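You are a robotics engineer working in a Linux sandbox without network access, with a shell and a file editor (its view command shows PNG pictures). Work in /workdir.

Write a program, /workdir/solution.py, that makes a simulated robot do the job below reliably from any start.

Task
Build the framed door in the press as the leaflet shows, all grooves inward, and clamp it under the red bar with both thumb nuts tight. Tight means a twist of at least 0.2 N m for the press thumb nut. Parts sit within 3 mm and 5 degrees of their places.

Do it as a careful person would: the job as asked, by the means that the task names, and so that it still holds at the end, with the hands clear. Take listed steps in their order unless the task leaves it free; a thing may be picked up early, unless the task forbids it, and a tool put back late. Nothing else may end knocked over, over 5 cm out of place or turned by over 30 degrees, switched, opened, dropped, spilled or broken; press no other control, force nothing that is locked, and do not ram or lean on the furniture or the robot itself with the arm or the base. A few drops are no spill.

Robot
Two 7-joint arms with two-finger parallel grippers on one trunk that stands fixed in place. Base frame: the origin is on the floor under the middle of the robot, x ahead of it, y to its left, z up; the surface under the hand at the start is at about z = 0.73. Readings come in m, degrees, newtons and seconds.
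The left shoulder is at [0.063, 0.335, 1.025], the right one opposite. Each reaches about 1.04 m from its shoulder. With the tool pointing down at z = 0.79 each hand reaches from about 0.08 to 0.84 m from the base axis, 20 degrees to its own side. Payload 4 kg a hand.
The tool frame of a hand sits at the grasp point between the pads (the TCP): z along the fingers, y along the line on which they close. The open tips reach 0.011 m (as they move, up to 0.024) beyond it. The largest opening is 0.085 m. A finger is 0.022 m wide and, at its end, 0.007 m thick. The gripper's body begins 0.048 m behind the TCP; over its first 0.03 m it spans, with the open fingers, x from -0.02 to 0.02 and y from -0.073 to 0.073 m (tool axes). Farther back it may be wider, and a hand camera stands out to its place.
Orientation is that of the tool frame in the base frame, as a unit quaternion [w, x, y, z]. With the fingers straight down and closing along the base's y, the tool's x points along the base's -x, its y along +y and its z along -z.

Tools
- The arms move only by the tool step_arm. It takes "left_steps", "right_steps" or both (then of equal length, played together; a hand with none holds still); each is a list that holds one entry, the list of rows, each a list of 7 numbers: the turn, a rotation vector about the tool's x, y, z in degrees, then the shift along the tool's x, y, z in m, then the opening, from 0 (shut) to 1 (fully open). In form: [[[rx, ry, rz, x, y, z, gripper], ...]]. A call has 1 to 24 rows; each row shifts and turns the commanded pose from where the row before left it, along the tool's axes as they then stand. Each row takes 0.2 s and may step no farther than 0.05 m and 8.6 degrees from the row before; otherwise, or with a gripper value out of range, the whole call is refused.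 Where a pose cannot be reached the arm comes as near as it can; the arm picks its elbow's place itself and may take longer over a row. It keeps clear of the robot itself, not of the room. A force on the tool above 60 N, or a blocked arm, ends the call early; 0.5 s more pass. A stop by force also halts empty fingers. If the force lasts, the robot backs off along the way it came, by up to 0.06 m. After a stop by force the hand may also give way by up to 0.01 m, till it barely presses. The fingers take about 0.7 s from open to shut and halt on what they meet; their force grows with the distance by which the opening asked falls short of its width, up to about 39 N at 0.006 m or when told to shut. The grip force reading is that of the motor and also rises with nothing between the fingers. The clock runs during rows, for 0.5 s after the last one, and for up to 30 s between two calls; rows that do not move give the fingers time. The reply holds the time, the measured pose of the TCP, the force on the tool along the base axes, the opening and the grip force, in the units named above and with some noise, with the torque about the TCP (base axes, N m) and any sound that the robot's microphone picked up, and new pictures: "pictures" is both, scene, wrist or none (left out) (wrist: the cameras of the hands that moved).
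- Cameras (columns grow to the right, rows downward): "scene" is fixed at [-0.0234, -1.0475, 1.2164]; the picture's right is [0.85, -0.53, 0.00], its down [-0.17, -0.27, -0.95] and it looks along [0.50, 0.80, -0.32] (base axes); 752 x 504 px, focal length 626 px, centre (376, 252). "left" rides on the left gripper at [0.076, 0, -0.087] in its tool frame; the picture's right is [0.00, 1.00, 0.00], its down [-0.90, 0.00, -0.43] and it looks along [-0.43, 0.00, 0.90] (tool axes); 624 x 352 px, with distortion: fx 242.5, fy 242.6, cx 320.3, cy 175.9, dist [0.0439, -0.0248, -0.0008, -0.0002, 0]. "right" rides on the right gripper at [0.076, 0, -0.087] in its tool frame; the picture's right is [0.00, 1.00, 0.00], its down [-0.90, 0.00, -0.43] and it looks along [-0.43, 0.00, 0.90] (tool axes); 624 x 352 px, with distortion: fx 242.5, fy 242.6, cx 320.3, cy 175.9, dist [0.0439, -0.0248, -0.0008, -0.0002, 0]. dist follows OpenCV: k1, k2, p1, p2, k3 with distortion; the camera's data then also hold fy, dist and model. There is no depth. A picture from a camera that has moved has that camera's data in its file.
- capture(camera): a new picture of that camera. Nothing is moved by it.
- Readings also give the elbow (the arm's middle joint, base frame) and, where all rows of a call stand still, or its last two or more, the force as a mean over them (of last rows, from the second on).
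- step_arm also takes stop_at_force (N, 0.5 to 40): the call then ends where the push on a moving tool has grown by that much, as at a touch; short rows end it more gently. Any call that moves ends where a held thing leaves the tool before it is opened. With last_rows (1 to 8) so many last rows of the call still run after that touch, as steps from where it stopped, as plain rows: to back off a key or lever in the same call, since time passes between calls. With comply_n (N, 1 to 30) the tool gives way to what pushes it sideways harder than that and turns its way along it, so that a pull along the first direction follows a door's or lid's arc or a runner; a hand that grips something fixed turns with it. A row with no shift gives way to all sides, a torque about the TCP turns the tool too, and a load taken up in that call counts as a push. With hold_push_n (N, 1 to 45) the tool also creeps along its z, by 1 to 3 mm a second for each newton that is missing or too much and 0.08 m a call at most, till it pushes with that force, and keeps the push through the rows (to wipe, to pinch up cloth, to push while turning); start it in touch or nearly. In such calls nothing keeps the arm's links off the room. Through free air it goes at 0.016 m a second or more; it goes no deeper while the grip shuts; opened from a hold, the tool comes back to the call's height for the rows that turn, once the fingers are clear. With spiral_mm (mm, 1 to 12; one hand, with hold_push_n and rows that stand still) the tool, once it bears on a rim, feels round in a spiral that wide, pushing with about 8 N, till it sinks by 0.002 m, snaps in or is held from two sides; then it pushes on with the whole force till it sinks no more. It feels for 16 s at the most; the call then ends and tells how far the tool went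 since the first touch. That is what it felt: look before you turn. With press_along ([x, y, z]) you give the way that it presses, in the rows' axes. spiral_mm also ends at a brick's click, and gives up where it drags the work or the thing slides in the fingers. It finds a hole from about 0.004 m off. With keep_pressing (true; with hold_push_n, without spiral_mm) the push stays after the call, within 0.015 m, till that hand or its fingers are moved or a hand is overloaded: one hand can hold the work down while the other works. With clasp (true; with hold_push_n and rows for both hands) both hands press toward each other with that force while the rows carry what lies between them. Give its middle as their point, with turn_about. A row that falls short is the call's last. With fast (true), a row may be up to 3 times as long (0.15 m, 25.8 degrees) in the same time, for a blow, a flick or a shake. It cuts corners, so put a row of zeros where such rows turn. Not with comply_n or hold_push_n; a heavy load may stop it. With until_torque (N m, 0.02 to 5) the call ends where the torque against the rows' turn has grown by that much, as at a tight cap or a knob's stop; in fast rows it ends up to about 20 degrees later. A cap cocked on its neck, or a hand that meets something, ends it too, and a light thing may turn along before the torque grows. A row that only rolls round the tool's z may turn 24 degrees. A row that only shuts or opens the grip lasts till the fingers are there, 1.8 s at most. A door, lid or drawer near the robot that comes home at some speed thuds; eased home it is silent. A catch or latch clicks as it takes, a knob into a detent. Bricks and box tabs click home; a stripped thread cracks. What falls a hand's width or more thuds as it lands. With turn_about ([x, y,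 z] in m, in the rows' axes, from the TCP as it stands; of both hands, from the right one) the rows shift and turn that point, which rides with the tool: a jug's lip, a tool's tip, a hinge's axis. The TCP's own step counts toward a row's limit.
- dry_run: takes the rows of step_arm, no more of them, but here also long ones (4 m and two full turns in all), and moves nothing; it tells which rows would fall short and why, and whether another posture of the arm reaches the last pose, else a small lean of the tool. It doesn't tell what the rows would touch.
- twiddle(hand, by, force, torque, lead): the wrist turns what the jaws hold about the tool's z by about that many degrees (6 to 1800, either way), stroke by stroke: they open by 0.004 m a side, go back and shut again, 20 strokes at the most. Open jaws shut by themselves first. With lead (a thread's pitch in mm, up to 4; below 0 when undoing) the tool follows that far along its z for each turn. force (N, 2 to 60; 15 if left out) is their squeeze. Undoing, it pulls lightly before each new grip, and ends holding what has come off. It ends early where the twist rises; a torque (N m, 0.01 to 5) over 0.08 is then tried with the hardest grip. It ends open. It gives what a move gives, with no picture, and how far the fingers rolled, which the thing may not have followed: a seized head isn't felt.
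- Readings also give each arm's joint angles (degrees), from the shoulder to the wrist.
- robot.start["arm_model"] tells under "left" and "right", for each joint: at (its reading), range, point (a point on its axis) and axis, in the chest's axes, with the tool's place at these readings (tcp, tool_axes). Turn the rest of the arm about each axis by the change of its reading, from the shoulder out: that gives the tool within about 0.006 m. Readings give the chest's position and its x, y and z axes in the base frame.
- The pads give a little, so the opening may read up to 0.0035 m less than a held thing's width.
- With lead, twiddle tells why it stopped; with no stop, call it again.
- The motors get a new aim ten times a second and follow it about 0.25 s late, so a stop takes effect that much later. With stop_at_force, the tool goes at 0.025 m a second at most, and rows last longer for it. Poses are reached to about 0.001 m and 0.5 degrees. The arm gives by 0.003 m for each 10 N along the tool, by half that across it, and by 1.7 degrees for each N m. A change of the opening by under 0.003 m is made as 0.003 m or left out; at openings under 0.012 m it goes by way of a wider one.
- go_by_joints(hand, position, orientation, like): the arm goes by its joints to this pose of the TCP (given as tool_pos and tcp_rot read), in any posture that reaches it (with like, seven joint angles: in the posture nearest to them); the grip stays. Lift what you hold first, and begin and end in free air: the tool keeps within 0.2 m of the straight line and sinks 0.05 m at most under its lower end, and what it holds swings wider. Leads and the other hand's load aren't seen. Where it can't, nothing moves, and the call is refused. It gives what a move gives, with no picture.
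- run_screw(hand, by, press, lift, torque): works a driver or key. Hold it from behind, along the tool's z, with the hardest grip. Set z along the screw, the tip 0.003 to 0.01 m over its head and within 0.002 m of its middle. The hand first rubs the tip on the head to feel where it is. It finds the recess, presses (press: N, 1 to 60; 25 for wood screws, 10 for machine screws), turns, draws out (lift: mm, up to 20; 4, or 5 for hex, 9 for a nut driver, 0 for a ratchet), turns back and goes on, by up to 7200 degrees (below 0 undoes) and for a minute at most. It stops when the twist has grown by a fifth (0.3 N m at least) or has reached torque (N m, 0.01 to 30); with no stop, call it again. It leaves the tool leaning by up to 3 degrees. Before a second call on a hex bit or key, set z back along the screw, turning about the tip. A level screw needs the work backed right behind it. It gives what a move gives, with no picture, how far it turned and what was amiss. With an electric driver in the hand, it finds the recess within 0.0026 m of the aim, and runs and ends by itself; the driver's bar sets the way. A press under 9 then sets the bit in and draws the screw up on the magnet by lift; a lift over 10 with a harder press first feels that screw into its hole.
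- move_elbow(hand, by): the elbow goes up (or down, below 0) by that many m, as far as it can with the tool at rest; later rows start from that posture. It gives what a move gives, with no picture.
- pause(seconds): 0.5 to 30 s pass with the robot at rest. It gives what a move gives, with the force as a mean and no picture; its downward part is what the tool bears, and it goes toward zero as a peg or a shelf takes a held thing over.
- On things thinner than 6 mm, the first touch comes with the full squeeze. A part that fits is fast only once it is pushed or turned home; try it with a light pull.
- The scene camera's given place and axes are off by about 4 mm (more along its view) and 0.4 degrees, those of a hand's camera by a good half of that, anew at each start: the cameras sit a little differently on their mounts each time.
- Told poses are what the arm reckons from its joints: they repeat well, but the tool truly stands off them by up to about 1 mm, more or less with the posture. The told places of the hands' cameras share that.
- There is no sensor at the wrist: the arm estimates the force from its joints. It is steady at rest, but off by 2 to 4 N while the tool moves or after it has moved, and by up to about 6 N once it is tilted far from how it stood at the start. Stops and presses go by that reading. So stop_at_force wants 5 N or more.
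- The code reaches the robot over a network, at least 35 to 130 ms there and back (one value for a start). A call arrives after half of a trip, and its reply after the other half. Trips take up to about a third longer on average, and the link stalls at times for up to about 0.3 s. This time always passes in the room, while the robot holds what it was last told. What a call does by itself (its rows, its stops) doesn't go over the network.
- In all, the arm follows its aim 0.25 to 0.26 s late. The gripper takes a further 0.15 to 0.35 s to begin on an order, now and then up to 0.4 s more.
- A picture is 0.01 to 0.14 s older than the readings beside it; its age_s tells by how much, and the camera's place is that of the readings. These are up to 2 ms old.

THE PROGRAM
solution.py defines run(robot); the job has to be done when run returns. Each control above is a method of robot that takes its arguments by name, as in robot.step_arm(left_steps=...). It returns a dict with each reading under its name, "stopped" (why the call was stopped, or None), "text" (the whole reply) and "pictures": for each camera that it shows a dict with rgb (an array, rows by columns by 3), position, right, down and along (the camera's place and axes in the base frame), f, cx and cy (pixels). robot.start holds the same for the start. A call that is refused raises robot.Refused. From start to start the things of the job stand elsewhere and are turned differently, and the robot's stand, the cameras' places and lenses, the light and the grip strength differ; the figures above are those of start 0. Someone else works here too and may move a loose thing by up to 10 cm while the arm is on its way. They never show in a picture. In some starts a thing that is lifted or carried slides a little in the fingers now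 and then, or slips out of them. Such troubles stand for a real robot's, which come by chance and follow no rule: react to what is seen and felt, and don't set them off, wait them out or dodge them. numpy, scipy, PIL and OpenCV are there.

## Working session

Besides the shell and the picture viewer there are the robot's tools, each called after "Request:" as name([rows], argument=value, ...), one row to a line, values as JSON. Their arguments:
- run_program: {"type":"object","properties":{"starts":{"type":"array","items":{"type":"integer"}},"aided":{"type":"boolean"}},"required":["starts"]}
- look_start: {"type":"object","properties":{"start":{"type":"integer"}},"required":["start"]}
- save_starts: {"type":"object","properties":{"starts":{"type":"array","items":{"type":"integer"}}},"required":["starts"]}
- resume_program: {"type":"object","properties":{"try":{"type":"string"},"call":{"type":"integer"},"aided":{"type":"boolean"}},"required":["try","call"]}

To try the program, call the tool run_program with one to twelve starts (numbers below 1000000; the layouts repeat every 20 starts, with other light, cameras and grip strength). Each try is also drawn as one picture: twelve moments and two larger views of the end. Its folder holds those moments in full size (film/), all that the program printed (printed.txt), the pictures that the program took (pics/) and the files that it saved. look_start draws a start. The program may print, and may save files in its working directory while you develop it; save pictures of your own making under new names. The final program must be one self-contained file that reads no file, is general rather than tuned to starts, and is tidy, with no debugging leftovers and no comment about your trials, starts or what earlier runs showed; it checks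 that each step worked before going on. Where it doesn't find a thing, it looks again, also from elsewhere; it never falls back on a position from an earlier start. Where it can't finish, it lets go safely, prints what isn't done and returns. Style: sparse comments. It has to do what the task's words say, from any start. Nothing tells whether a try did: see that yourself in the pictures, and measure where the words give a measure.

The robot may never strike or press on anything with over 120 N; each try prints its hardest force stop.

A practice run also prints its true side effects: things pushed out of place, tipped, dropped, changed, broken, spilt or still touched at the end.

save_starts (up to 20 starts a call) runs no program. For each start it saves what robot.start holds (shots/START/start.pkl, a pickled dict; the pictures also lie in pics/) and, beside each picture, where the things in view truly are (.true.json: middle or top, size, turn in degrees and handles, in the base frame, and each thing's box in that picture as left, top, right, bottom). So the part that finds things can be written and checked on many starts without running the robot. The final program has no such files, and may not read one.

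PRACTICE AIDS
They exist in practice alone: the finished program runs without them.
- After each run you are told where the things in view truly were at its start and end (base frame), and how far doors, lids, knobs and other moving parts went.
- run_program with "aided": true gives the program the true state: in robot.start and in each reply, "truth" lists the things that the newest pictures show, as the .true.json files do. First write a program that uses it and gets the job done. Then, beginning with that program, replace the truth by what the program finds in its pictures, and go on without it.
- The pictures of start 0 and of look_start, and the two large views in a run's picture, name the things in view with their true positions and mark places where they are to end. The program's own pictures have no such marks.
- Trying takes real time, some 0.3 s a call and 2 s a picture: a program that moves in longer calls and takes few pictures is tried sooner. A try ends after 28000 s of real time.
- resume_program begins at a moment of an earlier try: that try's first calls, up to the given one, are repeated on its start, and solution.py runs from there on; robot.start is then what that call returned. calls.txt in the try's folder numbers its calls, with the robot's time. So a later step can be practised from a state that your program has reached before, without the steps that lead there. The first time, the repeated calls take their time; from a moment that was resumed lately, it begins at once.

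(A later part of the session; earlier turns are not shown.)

```bash
cd /workdir && cat src/f_arm.py src/g_bench.py
```

```text
# ---------------------------------------------------------------- an arm

FULL_GAP = 0.085


def nearest_on(poses, pose):
    """The point of a string of poses that lies nearest to pose."""
    way = [blend(a, b, s) for a, b in zip(poses, poses[1:]) for s in np.linspace(0, 1, 21)]
    return min(way, key=lambda p: np.linalg.norm(untwist(inv(p) @ pose) * (1, 1, 1, 0.001, 0.001, 0.001)))


class Arm:
    """Moves one hand to absolute poses and keeps its latest readings."""

    def __init__(self, robot, name):
        self.robot, self.name = robot, name
        self.side = 1 if name == "left" else -1
        self.shoulder = np.add(robot.start["chest position"], robot.start["arm_model"][name]["point"][1])
        self.offset, self.camera_error = np.zeros(3), np.eye(4)
        self.opening, self.cast = FULL_GAP, (0.0, 0.0)
        self.load = None
        self.read(robot.start)
        self.aim = self.tool

    def read(self, reply):
        w, x, y, z = reply[self.name + "_tcp_rot"]
        self.tool = frame(Rotation.from_quat([x, y, z, w]).as_matrix(), reply[self.name + "_tool_pos"] + self.offset)
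        self.gap, self.force = reply[self.name + "_finger_gap"], np.array(reply[self.name + "_wrist_force"])
        self.joints, self.elbow = reply[self.name + "_joint angles"], np.array(reply[self.name + "_elbow"])
        self.reply = reply
        self.stopped = reply.get("stopped") or reply.get(self.name + " hand out of reach, approached as far as the arm can")
        picture = reply.get("pictures", {}).get(self.name)
        self.view = None
        if picture is not None:
            self.view = View(self.name, picture, self.gap)
            self.tool = frame(self.view.told[:3, :3] @ MOUNT[:3, :3].T, self.tool[:3, 3])
            self.view.tool, self.view.cast = self.tool, self.cast
            self.view.pose = self.tool @ MOUNT @ self.camera_error
        self.stance = stance_of(self.tool, self.unwound_azimuth(stance_of(self.tool)) - self.side * self.joints[6])

    def call(self, control, **arguments):
        try:
            self.read(getattr(self.robot, control)(**arguments))
        except self.robot.Refused as refusal:
            raise Trouble("the robot refused: %s" % refusal) from None

    def unwound_azimuth(self, stance):
        """The azimuth at which the last joint stands at the middle of its travel."""
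        wrist = pose_of(stance)[:3] @ (0, 0, -WRIST, 1)
        return np.degrees(np.arctan2(*(wrist - self.shoulder)[1::-1])) + 180 + self.side * 165

    def unwound(self, stance):
        """The same stance with the azimuth that lies within the last joint's travel."""
        middle = self.unwound_azimuth(stance)
        return np.r_[stance[:3], middle + wrap(stance[3] - middle), stance[4]]

    def forearm(self, wrist):
        """The way from the raised elbow to the wrist."""
        length = np.linalg.norm(wrist - self.shoulder)
        along = (wrist - self.shoulder) / length
        sag = np.arccos(np.clip((length ** 2 + FOREARM ** 2 - UPPER_ARM ** 2) / (2 * length * FOREARM), -1, 1))
        return along * np.cos(sag) - unit(EZ - along * along[2]) * np.sin(sag)

    def ease(self, stance):
        """How far (about in m) a stance is from the arm's limits; below 0 it is out of reach."""
        pose = pose_of(stance)
        wrist = pose[:3, 3] - WRIST * pose[:3, 2]
        reach = wrist - self.shoulder
        length = np.linalg.norm(reach)
        bend = np.degrees(np.arccos(np.clip(self.forearm(wrist) @ pose[:3, 2], -1, 1)))
        wound = stance[3] - np.degrees(np.arctan2(reach[1], reach[0])) - 180 - self.side * 165
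        return min(length - 0.27, 0.724 - length, (112 - bend) * 0.004, (181 - abs(wound)) * 0.002, reach[0] - 0.1)

    def over(self, stance, rise):
        """The stance raised by rise, and by a little more if the arm reaches that."""
        higher = raised(stance, rise + 0.013)
        return higher if self.ease(higher) > 0 else raised(stance, rise)

    def body(self):
        """The hand and forearm as solids."""
        hand, forearm = Shape(), Shape()
        hand.boxes = [*hand_boxes(self.gap), np.array([(-0.042, -0.042, -WRIST - 0.05), (0.042, 0.042, -0.1)])]
        wrist = place(self.tool, -WRIST * EZ)
        along = unit(self.elbow - wrist)
        across = unit(np.cross(along, EY))
        forearm.solid((-0.045, -0.045, 0), (0.045, 0.045, FOREARM + 0.05))
        return [(hand, self.tool), (forearm, frame(np.c_[across, np.cross(along, across), along], wrist))]

    def steps(self, poses):
        rows, last = [], self.aim
        for pose in poses:
            d = untwist(inv(last) @ pose)
            rows.append([*map(float, d[3:]), *map(float, d[:3]), min(self.opening / FULL_GAP, 1.0)])
            last = pose
        return {self.name + "_steps": [rows]}

    def play(self, poses, look=False, touching=False, **options):
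        """One row for each pose. Returns why it stopped or fell short, or None."""
        poses = list(poses) + [poses[-1]] * (2 if look else 0)
        while poses:
            part, poses = poses[:24], poses[24:]
            travel = np.linalg.norm(untwist(inv(self.aim) @ part[-1]) * (1, 1, 1, 0.004, 0.004, 0.004))
            self.call("step_arm", **self.steps(part), **options, pictures="wrist" if look and not poses else "none")
            miss = untwist(inv(part[-1]) @ self.tool)
            if not self.stopped:
                self.aim = part[-1]
                if not touching and np.linalg.norm(miss[:3]) < 0.004 and np.linalg.norm(miss[3:]) < 1.5:
                    self.aim = blend(self.aim, self.tool, float(np.clip(0.15 + 3 * travel, 0, 0.6)))
            elif "row's line" in self.stopped:
                self.aim = nearest_on([self.aim, *part], self.tool)
            else:
                self.aim = self.tool
            if self.load and self.gap < self.load.width - 0.003:
                name, self.load = self.load.thing.name, None
                raise Trouble("the %s slipped out of the fingers" % name)
            if self.stopped:
                return self.stopped
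        return None

    def line(self, goal, step=0.02, **options):
        """Straight to a pose nearby."""
        d = untwist(inv(self.aim) @ goal)
        count = int(max(np.linalg.norm(d[:3]) / step, np.linalg.norm(d[3:]) / min(6.0, step * 600)) - 1e-6) + 1
        return self.play([blend(self.aim, goal, (i + 1) / count) for i in range(count)], **options)

    def path(self, stances, step=0.036, degrees=7.5, pauses=1):
        poses, last = [], stance_of(self.aim, self.stance[3])
        for stance in stances:
            count = int(max(np.linalg.norm((stance - last)[:3]) / step, np.linalg.norm((stance - last)[3:]) / degrees)) + 1
            poses += [pose_of(last)] * pauses * bool(poses) + [pose_of(s) for s in np.linspace(last, stance, count + 1)[1:]]
            last = stance
        return poses

    def falls_short(self, stances):
        """The robot's own word on a string of stances: why it would fall short, or None."""
        try:
            return self.robot.dry_run(**self.steps(self.path(stances, 0.2, 35, 0)[:24])).get(self.name + " hand would fall short")
        except self.robot.Refused:
            return None

    def push(self, home, limit, beyond=0.0015):
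        """Presses straight down, keeping side forces off, till the tool rests at height home or bears limit (N)."""
        start, rest, base = self.tool[:3, 3], self.force * (1, 1, 0), self.aim
        inward = unit((self.shoulder - start) * (1, 1, 0))
        sunk, last = np.zeros(3), np.inf
        for _ in range(30):
            force, z = self.force - rest, self.tool[2, 3]
            if force[2] > limit - 2 or z < home - beyond or (z < home + 0.001 and last - z < 0.0005 and force[2] > 12):
                break
            down, last = np.clip((limit - force[2]) / 2500, 0.002, 0.006), z
            sunk += (0.6 * (start - self.tool[:3, 3]) + force / 4000) * (1, 1, 0) + down * (0.25 * inward - EZ)
            stopped = self.play([blend(self.aim, moved(base, sunk), 0.5), moved(base, sunk)], touching=True)
            trace(self, start, sunk, home)
            if stopped:
                break
        self.line(moved(base, EZ * (self.tool[2, 3] - base[2, 3])), 0.008, touching=True)

    def set_gap(self, opening, **options):
        self.opening = opening
        return self.play([self.aim], **options)

    def look(self):
        self.play([self.aim], look=True, touching=True)
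        return self.view

    def twiddle(self, degrees, torque, pitch):
        """Turns what stands between the fingers. Returns how far they rolled and whether it became tight."""
        self.load = None
        self.call("twiddle", hand=self.name, by=degrees, torque=torque, lead=pitch * 1000 * np.sign(degrees))
        self.aim = self.tool
        self.opening = self.gap
        return self.reply.get("fingers rolled", 0), "torque asked for" in (self.stopped or "")


# ---------------------------------------------------------------- the bench

WALL_BEHIND = 0.222
# Name: shape, how it rests on the bench, how many, turns to try, share of its edges that must show.
KIT = {
    "leaflet": (LEAFLET, shift(), 1, np.arange(-115, -65, 1.5), 0.5),
    "holder": (HOLDER, shift(z=HOLDER_H / 2), 1, np.arange(0, 360, 3), 0.72),
    "bar": (BAR, shift(z=BAR_H / 2), 1, np.arange(0, 180, 1), 0.72),
    "lower stile": (LOWER_STILE, shift(z=STILE_H / 2), 1, np.arange(0, 180, 1.5), 0.77),
    "upper stile": (UPPER_STILE, shift(z=STILE_H / 2), 1, np.arange(0, 180, 1.5), 0.72),
    "panel": (PANEL, shift(z=SLOT_FLOOR + PANEL_H / 2), 1, np.arange(0, 180, 1.5), 0.6),
    "rail": (RAIL, shift(z=RAIL_H / 2), 2, np.arange(0, 360, 7.5), 0.68),
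    "tenon": (TENON, shift(z=SLOT_FLOOR + TENON_H / 2), 4, np.arange(0, 180, 15), 0.6),
    "nut": (NUT, shift(z=NUT_H / 2), 2, [0], 0.62),
}


class Thing:
    def __init__(self, name, shape, pose):
        self.name, self.shape, self.pose = name, shape, pose
        self.fixed = name in ("press", "stand")
        boxes = list(shape.boxes) if shape in (PRESS, LEAFLET) else [(shape.lo, shape.hi)]
        boxes += [(a[0] - (r, r, 0.01), a[-1] + (r, r, 0.004 + 0.9 * r)) for a, r in shape.rods if shape is PRESS]
        self.skin = skin(boxes, 0.014 if shape is LEAFLET else 0.008)
        self.skins = [skin([box], 0.008) for box in boxes] if shape is PRESS else [self.skin]

    def overlaps(self, other):
        if {self.name, other.name} in ({"tenon", "holder"}, {"panel", "stand"}):
            return False
        return min(box_distance(place(inv(b.pose) @ a.pose, a.skin).T, np.array(b.shape.boxes)).min()
                   for a, b in ((self, other), (other, self))) < -0.0025


class Bench:
    """Both arms and all that is known about the things before them."""

    def __init__(self, robot):
        self.robot = robot
        self.arms = [Arm(robot, name) for name in HANDS]
        self.things, self.views = [], []
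        self.z = 0.73
        self.press = None

    def other(self, arm):
        return self.arms[arm is self.arms[0]]

    def loose(self, name):
        return [t for t in self.things if t.name == name and not t.fixed]

    def solids(self, *without):
        return [(t.shape, t.pose) for t in self.things if t not in without]

    def space(self, arm, gap=None, load=None, grip=None, without=(), rises=(0,)):
        """Free space for an arm; load is a thing held at grip. The other hand counts as raised by each of rises."""
        clouds = [place(t.pose, cloud) for t in self.things if t is not load and t not in without for cloud in t.skins]
        if len(rises):
            body = np.vstack([place(pose, skin([(lo - 0.012, hi + 0.012) for lo, hi in shape.boxes], 0.025))
                              for shape, pose in self.other(arm).body()])
            clouds.append(np.vstack([body + rise * EZ for rise in rises]))
        boxes = []
        if load is not None:
            size = load.shape.hi - load.shape.lo
            cuts = np.linspace(0, 1, int(size.max() / 0.03) + 2)
            axis = np.eye(3)[np.argmax(size)] * size
            for a, b in zip(cuts, cuts[1:]):
                piece = place(grip, corners([np.array([load.shape.lo + a * axis, load.shape.hi - (1 - b) * axis])]))
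                boxes.append((piece.min(0), piece.max(0)))
        wall = self.press.pose[0, 3] + WALL_BEHIND if self.press else 0.75
        return Space(arm, clouds, self.z, wall, arm.opening if gap is None else gap, boxes)

    def way(self, arm, stance, load=None, grip=None):
        return self.space(arm, load=load, grip=grip).route(stance_of(arm.aim, arm.stance[3]), stance)

    def go(self, arm, stance, load=None, grip=None, way=None, exact=True, **options):
        """Takes a hand to a stance by a free way."""
        way = way or self.way(arm, stance, load, grip)
        if way is None:
            raise Trouble("no free way for the %s hand" % arm.name)
        if arm.follow(way, **options):
            raise Trouble("the %s hand was stopped: %s" % (arm.name, arm.stopped))
        if exact and np.linalg.norm(arm.tool[:3, 3] - stance[:3]) > 0.006:
            raise Trouble("the %s hand fell short" % arm.name)

    def park(self, arm, alone=False):
        """Takes a hand out to its side; the other one makes way if it must and alone isn't set."""
        stance = np.array([0.36, arm.side * 0.52, self.z + 0.42, 180 + arm.side * 90, 0])
        if np.linalg.norm(arm.stance[:3] - stance[:3]) > 0.02:
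            way = self.way(arm, stance)
            if way is None and not alone:
                self.park(self.other(arm), True)
            self.go(arm, stance, way=way)

    def watch(self, arm, points, without=(), rises=(0,)):
        """Takes a hand to where its camera sees the points from the front."""
        middle, options = np.mean(points, 0), []
        solids = [*self.solids(*without), *self.other(arm).body()]
        arm.opening = FULL_GAP
        space = self.space(arm, rises=rises)
        for side, slope, distance, skew in itertools.product(range(-15, 76, 15), (58, 48, 38), (0.18, 0.23, 0.29, 0.36), (0, -25, 25)):
            azimuth = 180 - arm.side * side
            eye = place(downward(middle, azimuth, slope), -distance * EZ)
            aim = downward((0, 0, 0), azimuth + skew, slope - 12)
            stance = arm.unwound(np.r_[eye - place(aim, MOUNT[:3, 3]), azimuth + skew, slope - 12])
            if arm.ease(stance) > 0.012 and space.clearance(pose_of(stance)) > 0.022:
                cost = distance * 6 + abs(side) / 70 + (58 - slope) / 50 + abs(skew) / 120
                options.append((cost + 3 * hidden(eye, points, solids).mean(), stance))
        for _, stance in sorted(options, key=lambda option: option[0])[:12]:
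            way = self.way(arm, stance)
            if way:
                return self.go(arm, stance, way=way, exact=False)

    def tour(self, arm, variant=0):
        """Pictures of this arm's half of the bench and of the press, from high up and from several sides."""
        x, y = self.press.pose[:2, 3]
        rng, views = np.random.default_rng(variant), []
        self.park(self.other(arm))
        arm.opening = FULL_GAP
        for dx, dy, dz, spin, lean in ((-0.14, 0.24, 0.35, 0, 0), (-0.02, 0.42, 0.37, 25, 0), (-0.08, 0.16, 0.35, 90, 0),
                                       (-0.02, 0.22, 0.35, 180, -25), (-0.05, 0.0, 0.32, 180, -35), (-0.06, 0.14, 0.33, 250, 10)):
            stance = np.array([x + dx, y + arm.side * dy, self.z + dz, 180 + arm.side * spin, lean])
            if variant:
                stance += rng.uniform(-1, 1, 5) * (0.08, 0.1, 0, 0, 8)
            for _ in range(30):
                if arm.ease(stance) > 0.02:
                    break
                stance[:2] += 0.1 * ((0.42, arm.side * 0.25) - stance[:2])
            self.go(arm, stance, look=True)
            views.append(arm.view)
        return views

    def find_press(self):
        for arm in self.arms:
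            arm.cast = arm.view.cast = bench_hue(arm.view, self.z)
        views = [arm.view for arm in self.arms]
        for y in (-0.1, 0.15, -0.3, None):
            for pose in candidates(views, PRESS, shift(z=self.z + BASE_H), (0.35, -0.4), (0.8, 0.25),
                                   np.arange(70, 110, 1.5), 2, edge_z=self.z + BASE_H + GUIDE_H):
                pose, fit = refine(views, PRESS, pose, leeway=(0.004, 0.004, 0.001, 0.01, 0.01, 3))
                if fit.share > 0.4 and fit.matched.sum() > 300:
                    self.press = Thing("press", PRESS, pose)
                    self.things.append(self.press)
                    return
            if y is not None:
                arm = self.arms[y < 0]
                self.park(self.other(arm))
                self.go(arm, np.array([0.45, y, self.z + 0.38, 180, 0]), look=True)
                views.append(arm.view)
        raise Trouble("the press is not to be seen")

    def calibrate(self, views):
        """Finds how each camera sits on its hand, and how far each hand stands off its reading."""
        def sights(x):
            pose = moved(self.press.pose @ turn(EZ, x[3]), x[:3])
            own = dict(zip(HANDS, np.split(x[4:], 2)))
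            return [(v, moved(v.tool, own[v.name][6:]) @ MOUNT @ twist(own[v.name][:6]), PRESS, pose) for v in views]

        fit = adjust(sights, [0.004, 0.004, 0.001, 1] + ([0.003] * 3 + [0.3] * 3 + [0.0007] * 3) * 2, (5, 3, 2, 1.5, 1.5))
        if fit.share < 0.55:
            raise Trouble("the cameras don't agree on the press")
        for view, view.pose, _, pose in sights(fit.values):
            pass
        self.press.pose, self.z = pose, pose[2, 3] - BASE_H
        for arm, own in zip(self.arms, np.split(fit.values[4:], 2)):
            arm.camera_error, arm.offset = twist(own[:6]), own[6:]
            arm.tool, arm.aim = moved(arm.tool, arm.offset), moved(arm.aim, arm.offset)

    def recognise(self, name, pose, views, need):
        """The thing, if the views show one at about this pose and no other is there."""
        shape = KIT[name][0]
        leeway = (0.006, 0.006, 0.001, 0.01, 0.01, 4) if shape is LEAFLET else (0.004, 0.004, 0.0004, 0.01, 0.01, 4)
        pose, fit = refine(views, shape, pose, self.solids(), leeway)
        thing = Thing(name, shape, pose)
        thing.score = fit.share * tone_share(views, shape, pose, self.solids())
        good = fit.share > need and thing.score > 0.8 * need and fit.matched.sum() > 100
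        return thing if good and not any(thing.overlaps(t) for t in self.things) else None

    def find_kit(self, views):
        """Finds all loose things anew; returns the names of those that are missing."""
        before, missing = self.things, []
        self.things = [t for t in before if t.fixed]
        x, y = self.press.pose[:2, 3]
        for name, (shape, rest, count, yaws, need) in KIT.items():
            count -= sum(t.name == name and t.fixed for t in before)
            poses = [t.pose for t in before if t.name == name and not t.fixed]
            if count:
                depth, cell, edge_z = (0.12, 0.004, self.z) if shape is LEAFLET else (0.0, 0.002, None)
                poses += candidates(views, shape, shift(z=self.z) @ rest, (x - 0.26, y - 0.72),
                                    (x + WALL_BEHIND - depth, y + 0.72), yaws, count + 3, cell, edge_z)
            found = [t for t in (self.recognise(name, pose, views, need) for pose in poses) if t]
            for thing in sorted(found, key=lambda t: -t.score):
                if count and not any(thing.overlaps(t) for t in self.things):
                    self.things.append(thing)
                    count -= 1
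            missing += [name] * count
        for panel in self.loose("panel"):
            self.things = [t for t in self.things if t.name != "stand"]
            self.things.append(Thing("stand", STAND, level(*panel.pose[:2, 3], self.z + STAND_H / 2, yaw_of(panel.pose))))
        return missing

    def survey(self):
        """Looks over the whole bench, again and from elsewhere while something is missing."""
        first, self.views = not self.views, []
        for variant in range(3):
            arms = sorted(self.arms, key=lambda a: -abs(a.stance[1] - a.side * 0.52))
            self.views += [view for arm in arms for view in self.tour(arm, variant)]
            if first and not variant:
                self.calibrate(self.views)
            missing = self.find_kit(self.views)
            if not missing:
                break
        return missing
```

```bash
cd /workdir && cat src/h_plan.py src/i_steps.py src/j_hands.py src/k_job.py x2.py xlog.py build.py
```

```text
# ---------------------------------------------------------------- choosing a grip

# Name: how deep the pads may take it, how far from its middle, how far it must rise to come free.
HOLDS = {
    "lower stile": ((0.032,), (0, -0.02, 0.02), 0.04),
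    "upper stile": ((0.032,), (0, -0.02, 0.02), 0.04),
    "tenon": ((0.015, 0.0115), (0,), 0.035),
    "rail": ((0.03, 0.02), (0, -0.008, 0.008), 0.03),
    "panel": ((0.028,), (0,), 0.04),
    "bar": ((0.018, 0.013, 0.009), (0, -0.02, 0.02), 0.03),
    "nut": ((0.013,), (0,), 0.03),
}
SPARE, RELEASE, WIDEST = 0.011, 0.008, 0.06
ANY_LEAN = range(-49, 50, 4)


def up_axis(pose):
    return int(np.argmax(np.abs(pose[2, :3])))


def width_in(shape, grip):
    return float((shape.hi - shape.lo)[np.argmax(np.abs(grip[1, :3]))])


def grips(thing, rest, across, leans):
    """Ways to hold a thing that rests so, with the fingers closing along its axis across: (cost, pose in the tool frame)."""
    size, up = thing.shape.hi - thing.shape.lo, up_axis(rest)
    along = 3 - up - across
    depths, offsets, _ = HOLDS[thing.name]
    if up != 2:
        depths, offsets = [min(size[up] - 0.0035, 0.03)], min(size[along] / 4, 0.02) * np.array([0, -1, 1])
    over = level(*rest[:3, 3], np.degrees(np.arctan2(rest[1, along], rest[0, along])))
    body = hand_boxes(0)[:5]
    for depth, offset, side, lean in itertools.product(depths, offsets, (0, 180), leans):
        slant = np.radians(lean)
        tip = over @ shift(offset, 0, size[up] / 2 - depth + 0.011 * abs(np.sin(slant))) @ turn(EZ, side)
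        grip = inv(tip @ downward((-0.35 * depth * np.tan(slant), 0, 0), 0, lean) @ shift(z=-tip_reach(size[across]))) @ rest
        if box_distance(place(grip, thing.skin[::3]).T, body).min() > 0.004:
            yield abs(lean - 3) / 50 + abs(offset) * 10 + (depths[0] - depth) * 40 + 0.3 * (across != 1), grip


class Station:
    """Rates the grips with which one arm could take or leave a part."""

    def __init__(self, bench, arm, thing, rise, spare):
        self.bench, self.arm, self.thing, self.rise, self.spare = bench, arm, thing, rise, spare
        self.known, self.spaces = {}, {}

    def cost(self, rating, tool, width):
        key = rating.__name__, tool.tobytes()
            self.known[key] = rating(self.arm.unwound(stance_of(tool)), width)

    def reach(self, stance, _):
        ease = min(self.arm.ease(stance), self.arm.ease(raised(stance, self.rise)))
        return np.inf if ease < 0.001 or abs(stance[4]) > 55 else 0.7 * max(1 - ease / 0.03, 0)

    def room(self, stance, width):
        room, wide = 1.0, width + self.spare
        for gap, height in ((wide, 0), (width, 0), (wide, self.rise / 2), (wide, self.rise)):
            if gap not in self.spaces:
                self.spaces[gap] = self.bench.space(self.arm, gap, without=[self.thing], rises=())
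            room = min(room, self.spaces[gap].clearance(pose_of(raised(stance, height))))
            if room < 0.003:
                return np.inf
        return max(1 - room / 0.012, 0)


class Move:
    """One arm takes a thing that stands at start, with grip, and leaves it at goal."""

    def __init__(self, cost, stations, thing, start, grip, goal):
        self.arm, self.thing, self.start, self.grip, self.goal = stations[0].arm, thing, start, grip, goal
        self.ends = list(zip(stations, (start @ inv(grip), goal @ inv(grip))))
        self.cost, self.checked, self.width = cost, False, width_in(thing.shape, grip)
        self.add("reach")

    def add(self, rating):
        for station, tool in self.ends:
            self.cost += station.cost(getattr(station, rating), tool, self.width) if self.cost < np.inf else 0

    def __lt__(self, other):
        return self.cost < other.cost


def likenesses(shape, pose):
    """The poses in which a part looks and fits the same."""
    turns = {RAIL: [0], NUT: range(0, 360, 20)}.get(shape, [0, 180])
    return [pose @ turn(EZ, angle) for angle in turns]


def all_moves(stations, thing, start, goal, leans, axes=(1,)):
    """Ways to bring the thing from start to goal; stations holds each arm's pair for taking and leaving."""
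    size = thing.shape.hi - thing.shape.lo
    starts = likenesses(thing.shape, start)[:9] if thing.shape is NUT and up_axis(start) == 2 else [start]
    lower = min(start, goal, key=lambda pose: size[up_axis(pose)])
    holds = [hold for across in axes if size[across] < WIDEST and across not in (up_axis(start), up_axis(goal))
             for hold in grips(thing, lower, across, leans)]
    return [Move(cost, pair, thing, origin, grip, end) for pair, (cost, grip), origin, end
            in itertools.product(stations, holds, starts, likenesses(thing.shape, goal))]


def best_first(moves, limit=np.inf):
    """Those of the moves that have room, cheapest first."""
    heapq.heapify(moves)
    while moves and moves[0].cost < limit:
        move = heapq.heappop(moves)
        if move.checked:
            yield move
        else:
            move.add("room")
            move.checked = True
            heapq.heappush(moves, move)


def direct_moves(bench, things, goal, entry, leans):
    moves = []
    leaving = [Station(bench, arm, things[0], entry + 0.012, RELEASE) for arm in bench.arms]
    for thing in things:
        taking = [Station(bench, arm, thing, HOLDS[thing.name][2] + 0.015, SPARE) for arm in bench.arms]
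        moves += all_moves(list(zip(taking, leaving)), thing, thing.pose, goal, leans)
    return best_first(moves)


def pressing_pose(bench, thing, point, rise):
    """The arm and tool pose that put the lowest edge of the shut finger tips on a point of the thing."""
    options = []
    for arm in bench.arms:
        station = Station(bench, arm, thing, rise, 0)
        for side, lean in itertools.product((0, 180), (a for a in ANY_LEAN if abs(a) > 6)):
            tool = downward(point, yaw_of(thing.pose) + side, lean) @ shift(-0.0105 * np.sign(lean), 0, -tip_reach(0))
            cost = abs(lean) / 50 + station.cost(station.reach, tool, 0) + station.cost(station.room, tool, 0)
            options.append((cost + 0.3 * (np.linalg.norm(arm.tool[:3, 3] - point) > 0.12), arm, tool))
    cost, arm, tool = min(options, key=lambda option: option[0])
    if cost == np.inf:
        raise Trouble("no hand can press on the %s" % thing.name)
    return arm, tool


def free_spots(bench, thing):
    """Places on the bare bench with room all round, the handiest first."""
    x, y = bench.press.pose[:2, 3]
    points = np.vstack([place(t.pose, t.skin) for t in bench.things if t is not thing])
    radius = np.hypot(*thing.shape.hi[:2])
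    spots = np.array(list(itertools.product(np.arange(x - 0.21 + radius, x + 0.15, 0.02), np.arange(y - 0.45, y + 0.55, 0.02))))
    room = cKDTree(points[:, :2]).query(spots)[0] - radius
    cost = np.where(room > 0.02, np.hypot(spots[:, 0] - 0.42, spots[:, 1]) - 5 * np.minimum(room, 0.05), np.inf)
    while cost.min() < np.inf:
        spot = spots[cost.argmin()]
        cost[np.linalg.norm(spots - spot, axis=1) < 0.07] = np.inf
        yield spot


def detours(bench, things, goal, entry, leans):
    """Moves to spots on the bench from which the goal can be reached, cheapest first."""
    found = []
    for thing in things:
        rise = HOLDS[thing.name][2] + 0.015
        first = [(Station(bench, arm, thing, rise, SPARE), Station(bench, arm, thing, rise, RELEASE)) for arm in bench.arms]
        second = [(taking, Station(bench, taking.arm, thing, entry + 0.012, RELEASE)) for taking, _ in first]
        yaws = [0] if thing.shape is NUT else range(0, 360 if thing.shape is RAIL else 180, 45)
        for spot, yaw in itertools.product(itertools.islice(free_spots(bench, thing), 6), yaws):
            between, limit = level(*spot, bench.z - thing.shape.lo[2], yaw), min([m.cost for m in found], default=9) + 0.3
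            for onward in itertools.islice(best_first(all_moves(second, thing, between, goal, leans[::2]), limit), 1):
                for move in itertools.islice(best_first(all_moves(first, thing, thing.pose, between, ANY_LEAN[::2], (0, 1)), limit), 1):
                    move.cost += onward.cost
                    found.append(move)
    return sorted(found)


# ---------------------------------------------------------------- the leaflet's steps

class Step:
    """A part, its home in the press's frame, and how far it slides in."""

    def __init__(self, label, name, u, z, entry, yaw=0):
        self.label, self.name, self.home, self.entry = label, name, level(u, 0, z, yaw), entry
        self.leans = [0] if name == "nut" else ANY_LEAN


DOOR_H, ENDS = 2 * STILE_H + RAIL_H, (("right", -1), ("left", 1))
STEPS = [
    Step("lower stile", "lower stile", 0, STILE_H / 2, GUIDE_H),
    *(Step(f"lower {end} tenon", "tenon", a * MORTISE_U, STILE_H, TENON_H / 2) for end, a in ENDS),
    *(Step(f"{end} rail", "rail", a * RAIL_U, STILE_H + RAIL_H / 2, TENON_H / 2, 90 + 90 * a) for end, a in ENDS),
    Step("panel", "panel", 0, STILE_H - PANEL_SUNK + PANEL_H / 2, RAIL_H + PANEL_SUNK),
    *(Step(f"upper {end} tenon", "tenon", a * MORTISE_U, STILE_H + RAIL_H, TENON_H / 2) for end, a in ENDS),
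    Step("upper stile", "upper stile", 0, DOOR_H - STILE_H / 2, TENON_H / 2),
    Step("red bar", "bar", 0, DOOR_H + BAR_H / 2, STUD_H - DOOR_H),
    *(Step(f"{end} nut", "nut", a * POST_U, DOOR_H + BAR_H + NUT_H / 2, STUD_H - DOOR_H - BAR_H) for end, a in ENDS),
]


# ---------------------------------------------------------------- taking and carrying

class Changed(Trouble):
    """Something is not where it was last seen."""


def slid(grip, d):
    """The grip after a slide and a turn about the point between the pads."""
    pivot = shift(z=0.012)
    return pivot @ twist(d) @ inv(pivot) @ grip


def squared(grip):
    """The grip once the pads have centred the part and turned its faces parallel to theirs."""
    across = grip[:3, np.argmax(np.abs(grip[1, :3]))]
    twisting = np.degrees(np.cross(across, EY * np.sign(across[1])))
    return frame(twist([0, 0, 0, *twisting])[:3, :3] @ grip[:3, :3], grip[:3, 3] * (1, 0, 1))


CAMERA_LEEWAY = [0.0006] * 3 + [0.1] * 3


class Hand:
    """One arm at work on one part, with the other hand's camera looking on."""

    def __init__(self, bench, move):
        self.bench, self.arm, self.thing, self.grip = bench, move.arm, move.thing, move.grip
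        self.shape, self.width = self.thing.shape, move.width
        self.helper = bench.other(self.arm)
        self.thing.pose = move.start
        self.error = np.eye(4)

    def stance_for(self, pose):
        return self.arm.unwound(stance_of(pose @ inv(self.grip)))

    def tool_for(self, pose, rise=0.0):
        """What the arm must read for the part to be at pose, raised by rise."""
        return moved(pose, rise * EZ) @ inv(self.grip) @ inv(self.error)

    def part(self):
        return self.arm.tool @ self.error @ self.grip

    def take(self):
        arm, bench, thing = self.arm, self.bench, self.thing
        depth, rise = HOLDS[thing.name][0][0], HOLDS[thing.name][2]
        bench.park(self.helper)
        arm.opening = self.width + SPARE
        bench.go(arm, raised(self.stance_for(thing.pose), rise + 0.015), look=True)
        pose, fit = refine([arm.view], self.shape, thing.pose, bench.solids(thing), (0.002, 0.002, 0.0003, 0.01, 0.01, 2), (6, 4, 3, 2))
        note("hover", self, [arm.view], fit, pose=pose)
        if fit.share < 0.45:
            raise Changed("the %s has moved" % thing.name)
        thing.pose = pose
        arm.line(self.tool_for(pose, depth + 0.006))
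        if arm.line(self.tool_for(pose), 0.006, stop_at_force=10):
            arm.line(self.tool_for(pose, rise))
            raise Changed("the fingers met something at the %s" % thing.name)
        self.grip = squared(inv(arm.tool) @ pose)
        arm.set_gap(0.0)
        note("shut", self)
        if abs(arm.gap - self.width + 0.001) > 0.003:
            arm.set_gap(self.width + SPARE)
            arm.line(self.tool_for(pose, rise))
            raise Changed("the fingers missed the %s" % thing.name)
        arm.line(self.tool_for(pose, rise), 0.008)

    def views(self):
        """A fresh picture from each hand."""
        views = [arm.view or arm.look() for arm in (self.arm, self.helper)]
        views[0].screens, views[1].screens = self.helper.body(), self.arm.body()
        self.arm.view = self.helper.view = None
        return views

    def fit_to_marks(self, part, leeway, radii=(6, 4, 3, 2)):
        """Fits part(values, tool) to both hands' pictures, with each camera set right by the press and the work in it."""
        views, marks = self.views(), [t for t in self.bench.things if t.fixed and t.name != "stand"]

        def sights(x):
            tools = [view.tool @ twist(d) for view, d in zip(views, (x[6:12], x[12:]))]
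            cameras = [tool @ MOUNT @ arm.camera_error for tool, arm in zip(tools, (self.arm, self.helper))]
            things = [(self.shape, part(x[:6], tools[0]))] + [(t.shape, t.pose) for t in marks]
            return [(view, camera, *thing) for thing in things for view, camera in zip(views, cameras)]

        fit = adjust(sights, [*leeway, *CAMERA_LEEWAY, *CAMERA_LEEWAY], radii, self.bench.solids(self.thing, *marks))
        for view, view.pose, _, _ in sights(fit.values)[:2]:
            pass
        fit.views = views
        return fit

    def measure(self):
        """Finds how the part sits in the fingers and how far the hand is off its reading."""
        fit = self.fit_to_marks(lambda d, tool: tool @ slid(self.grip, d), [0.002, 0.0004, 0.002, 0.15, 2.0, 0.15])
        self.grip, self.error = slid(self.grip, fit.values[:6]), twist(fit.values[6:12])
        note("measure", self, fit.views, fit, held=self.part())
        return fit

    def check(self, goal):
        """How far the part that was let go lies off the goal."""
        fit = self.fit_to_marks(lambda d, tool: goal @ twist(d), [0.001, 0.001, 0.003, 1, 2, 1])
        note("checked", self, fit.views, fit, held=goal @ twist(fit.values[:6]))
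        return fit

    def bring(self, goal, entry):
        """Carries the part to just over the point where it enters."""
        arm = self.arm
        self.bench.go(arm, arm.over(self.stance_for(goal), entry + 0.012), self.thing, self.grip)
        arm.line(self.tool_for(goal, entry + 0.008), 0.006)
        self.thing.pose = self.part()
        lo, hi = self.shape.lo, self.shape.hi
        foot = [(u, 0, lo[2] + z) for u in (lo[0], hi[0]) for z in (0.012, 0, -0.01)]
        points = place(self.part(), foot) - EX * (self.width / 2 + 0.006)
        self.bench.watch(self.helper, points, [self.thing], np.linspace(-entry - 0.008, max(0.05 - entry, 0), 4))
        self.measure()
        arm.line(self.tool_for(goal, entry + 0.003), 0.004)

    def height(self, goal):
        return self.part()[2, 3] - goal[2, 3]

    def lower(self, goal, rise, force, step=0.003):
        stopped = self.arm.line(self.tool_for(goal, rise), step, stop_at_force=force, touching=True)
        note("lower", self, goal=goal)
        return stopped

    def sweep_in(self, goal, entry, side):
        """Sets the leaning panel's lower edge on the rails and draws it across till it drops into their grooves."""
        foot = goal @ shift(z=self.shape.lo[2])
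        for across, rise, roll in ((0.0012, 0.003, 7), (0.0012, -0.0025, 7), (-0.003, -0.003, 7), (0, -0.007, 0)):
            pose = foot @ shift(0, side * across, entry + rise) @ turn(EX, side * roll) @ inv(foot) @ goal
            self.arm.line(self.tool_for(pose), 0.002, touching=True)
            note("sweep", self, goal=goal)

    def release(self):
        arm = self.arm
        self.thing.pose = self.part()
        arm.set_gap(self.width + RELEASE, touching=True)
        arm.line(moved(arm.aim, (HOLDS[self.thing.name][0][0] + 0.025) * EZ), 0.008)

    def set_down(self, goal):
        """Leaves the part on the bench."""
        self.bench.go(self.arm, self.arm.over(self.stance_for(goal), HOLDS[self.thing.name][2]), self.thing, self.grip)
        self.lower(goal, -0.003, 6)
        self.release()
        self.thing.pose = goal

    def seat(self, goal, limit=24):
        self.arm.push(self.tool_for(goal)[2, 3], limit)
        note("seat", self, goal=goal)


def press_down(bench, thing, point, high, limit=54):
    """Presses the thing with shut fingers, from high over point down to it. Returns how high it stays."""
    arm, tool = pressing_pose(bench, thing, point, high + 0.01)
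    if np.linalg.norm(arm.tool[:3, 3] - point) > 0.12:
        bench.park(bench.other(arm))
    arm.opening = 0.0
    bench.go(arm, raised(arm.unwound(stance_of(tool)), high + 0.02))
    arm.line(moved(tool, (high + 0.003) * EZ), 0.005)
    arm.push(tool[2, 3], limit)
    left = arm.tool[2, 3] - tool[2, 3]
    arm.line(moved(tool, (max(left, 0) + 0.03) * EZ), 0.008)
    return left


# ---------------------------------------------------------------- the job

def can_carry(bench, move, rise):
    """Whether there is a free way from the lifted part to over its goal."""
    arm, name = move.arm, move.thing.name
    start, goal = (arm.unwound(stance_of(pose @ inv(move.grip))) for pose in (move.start, move.goal))
    space = bench.space(arm, move.width, move.thing, move.grip, rises=())
    return space.route(raised(start, HOLDS[name][2]), arm.over(goal, rise)) is not None


def choose(bench, step):
    """The best way to bring a part home; where no hand can do that at once, the part is first set down elsewhere."""
    goal, things = bench.press.pose @ step.home, bench.loose(step.name)
    for _ in range(2):
        for move in itertools.islice(direct_moves(bench, things, goal, step.entry, step.leans), 12):
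            if can_carry(bench, move, step.entry + 0.012):
                return move
        for move in detours(bench, things, goal, step.entry, step.leans):
            if can_carry(bench, move, HOLDS[step.name][2]):
                hand = Hand(bench, move)
                hand.take()
                hand.set_down(move.goal)
                break
    raise Trouble("no hand can bring the %s" % step.label)
def run(robot):
    b=Bench(robot); b.find_press(); say('missing',b.survey())
    for k,st in enumerate(STEPS):
        checkpoint(k,b)
        m=choose(b,st)
        say('==',st.label,m.arm.name,stance_of(m.goal@inv(m.grip))[3:].round())
        h=Hand(b,m); h.take()
        h.bring(m.goal,st.entry)
        checkpoint(f'h{k}',b,h,m.goal)
        if st.name=='nut': return
        if st.name=='lower stile': h.lower(m.goal,0.017,10,0.0015)
        else:
            if st.name=='panel': h.sweep_in(m.goal,st.entry,1); h.measure()
            h.lower(m.goal,-0.003,10)
            if h.height(m.goal)>min(st.entry-0.003,0.02): 
                h.measure(); return
            if st.name in('tenon','rail'): h.seat(m.goal,24)
        h.release(); f=h.check(m.goal); m.thing.pose=m.goal@twist(f.values[:6])
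        if f.values[2]>0.0012:
            say('pressed',press_down(b,m.thing,place(m.goal,(0,0,m.thing.shape.hi[2])),f.values[2])); h.check(m.goal)
        m.thing.pose=m.goal; m.thing.fixed=True
import pickle, time
OUT=open('notes.txt','w')
def say(*a): print(*a,file=OUT,flush=True)
SIGHTS=[]; LOG=[]
def pack(r):
    r=dict(r); r.pop('text',None) if 'truth' in r else None
    if 'pictures' in r: r['pictures']={k:{**p,'rgb':cv2.imencode('.png',np.asarray(p['rgb'],np.uint8))[1].tobytes()} for k,p in r['pictures'].items()}
    return r
class Logged:
    def __init__(s,robot): s.r=robot; s.start=robot.start; s.Refused=robot.Refused; LOG.append(('start',{},pack(robot.start)))
    def __getattr__(s,name):
        def call(**k):
            r=getattr(s.r,name)(**k); LOG.append((name,k,pack(r))); return r
        return call
def mm(v): return np.round(np.array(v)*((1e3,1e3,1e3,1,1,1)*4)[:len(v)],1).tolist()
def note(tag,h,views=(),fit=None,pose=None,goal=None,held=None):
    a=h.arm; s=f"{len(LOG)-1} {tag} {h.thing.name} {a.name[0]}"
    if pose is not None: s+=f" d{mm(untwist(inv(h.thing.pose)@pose))}"
    if fit is not None: s+=" "+" ".join(f"{m}/{n}" for m,n in list(zip(fit.matched,fit.seen))[:4])+(f" v{mm(fit.values[:6])} e{mm(fit.values[6:9])}" if pose is None else '')
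    if goal is not None: s+=f" off{mm(untwist(inv(goal)@h.part()))}"
    if fit is None: s+=f" gap{a.gap*1e3:.1f} F{a.force.round(0).tolist()} {(a.stopped or '')[11:17]}"
    say(s.replace(', ',' ').replace('-0.0','0').replace('0.0','0'))
    for k,v in enumerate(views):
        SIGHTS.append(dict(tag=tag,call=len(LOG)-1,k=k,name=h.thing.name,grip=h.grip,pose=pose if held is None else held,
          index=h.bench.things.index(h.thing) if h.thing in h.bench.things else -1,screens=[(sh.boxes,p) for sh,p in v.screens],
          png=cv2.imencode('.png',v.rgb.astype(np.uint8))[1].tobytes(),clear=cv2.imencode('.png',v.clear)[1].tobytes(),
          view={k:x for k,x in v.__dict__.items() if k not in('rgb','tones','clear','screens')},things=[(t.name,t.pose,t.fixed) for t in h.bench.things]))
TRACE=True
def trace(a,start,sunk,home):
    if TRACE: say('   ',mm([*(a.tool[:2,3]-start[:2]),a.tool[2,3]-home]),mm(sunk),a.force.round().astype(int).tolist(),a.stopped or '')
_run=run
def run(robot):
    try: _run(Logged(robot))
    except Exception:
        import traceback; say(''.join(l for l in traceback.format_exc().splitlines(1) if '^^' not in l and '~~' not in l)); print('FAILED')
    finally:
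        pickle.dump(LOG,open('log.pkl','wb')); pickle.dump(SIGHTS,open('sights.pkl','wb'))
class Pk(pickle.Pickler):
    def persistent_id(s,o):
        if isinstance(o,Logged): return 'robot'
        if isinstance(o,View): return 'none'
        if isinstance(o,(type,Shape)):
            for k,v in globals().items():
                if v is o and not k.startswith('_'): return k
def checkpoint(tag,*objs):
    Pk(open(f'cp_{tag}.pkl','wb')).dump((len(LOG)-1+BASE[0],objs)); say('cp',tag,'call',len(LOG)-1+BASE[0])
BASE=[0]
def restore(robot,path):
    class U(pickle.Unpickler):
        def persistent_load(s,k): return robot if k=='robot' else None if k=='none' else globals()[k]
    BASE[0],objs=U(open(path,'rb')).load(); return objs
import glob,sys
src=''.join(open(f).read() for f in sorted(glob.glob('/workdir/src/*.py')))
for extra in sys.argv[1:]: src+='\n\n'+open(extra).read()
open('/workdir/solution.py','w').write(src.rstrip()+'\n')
```

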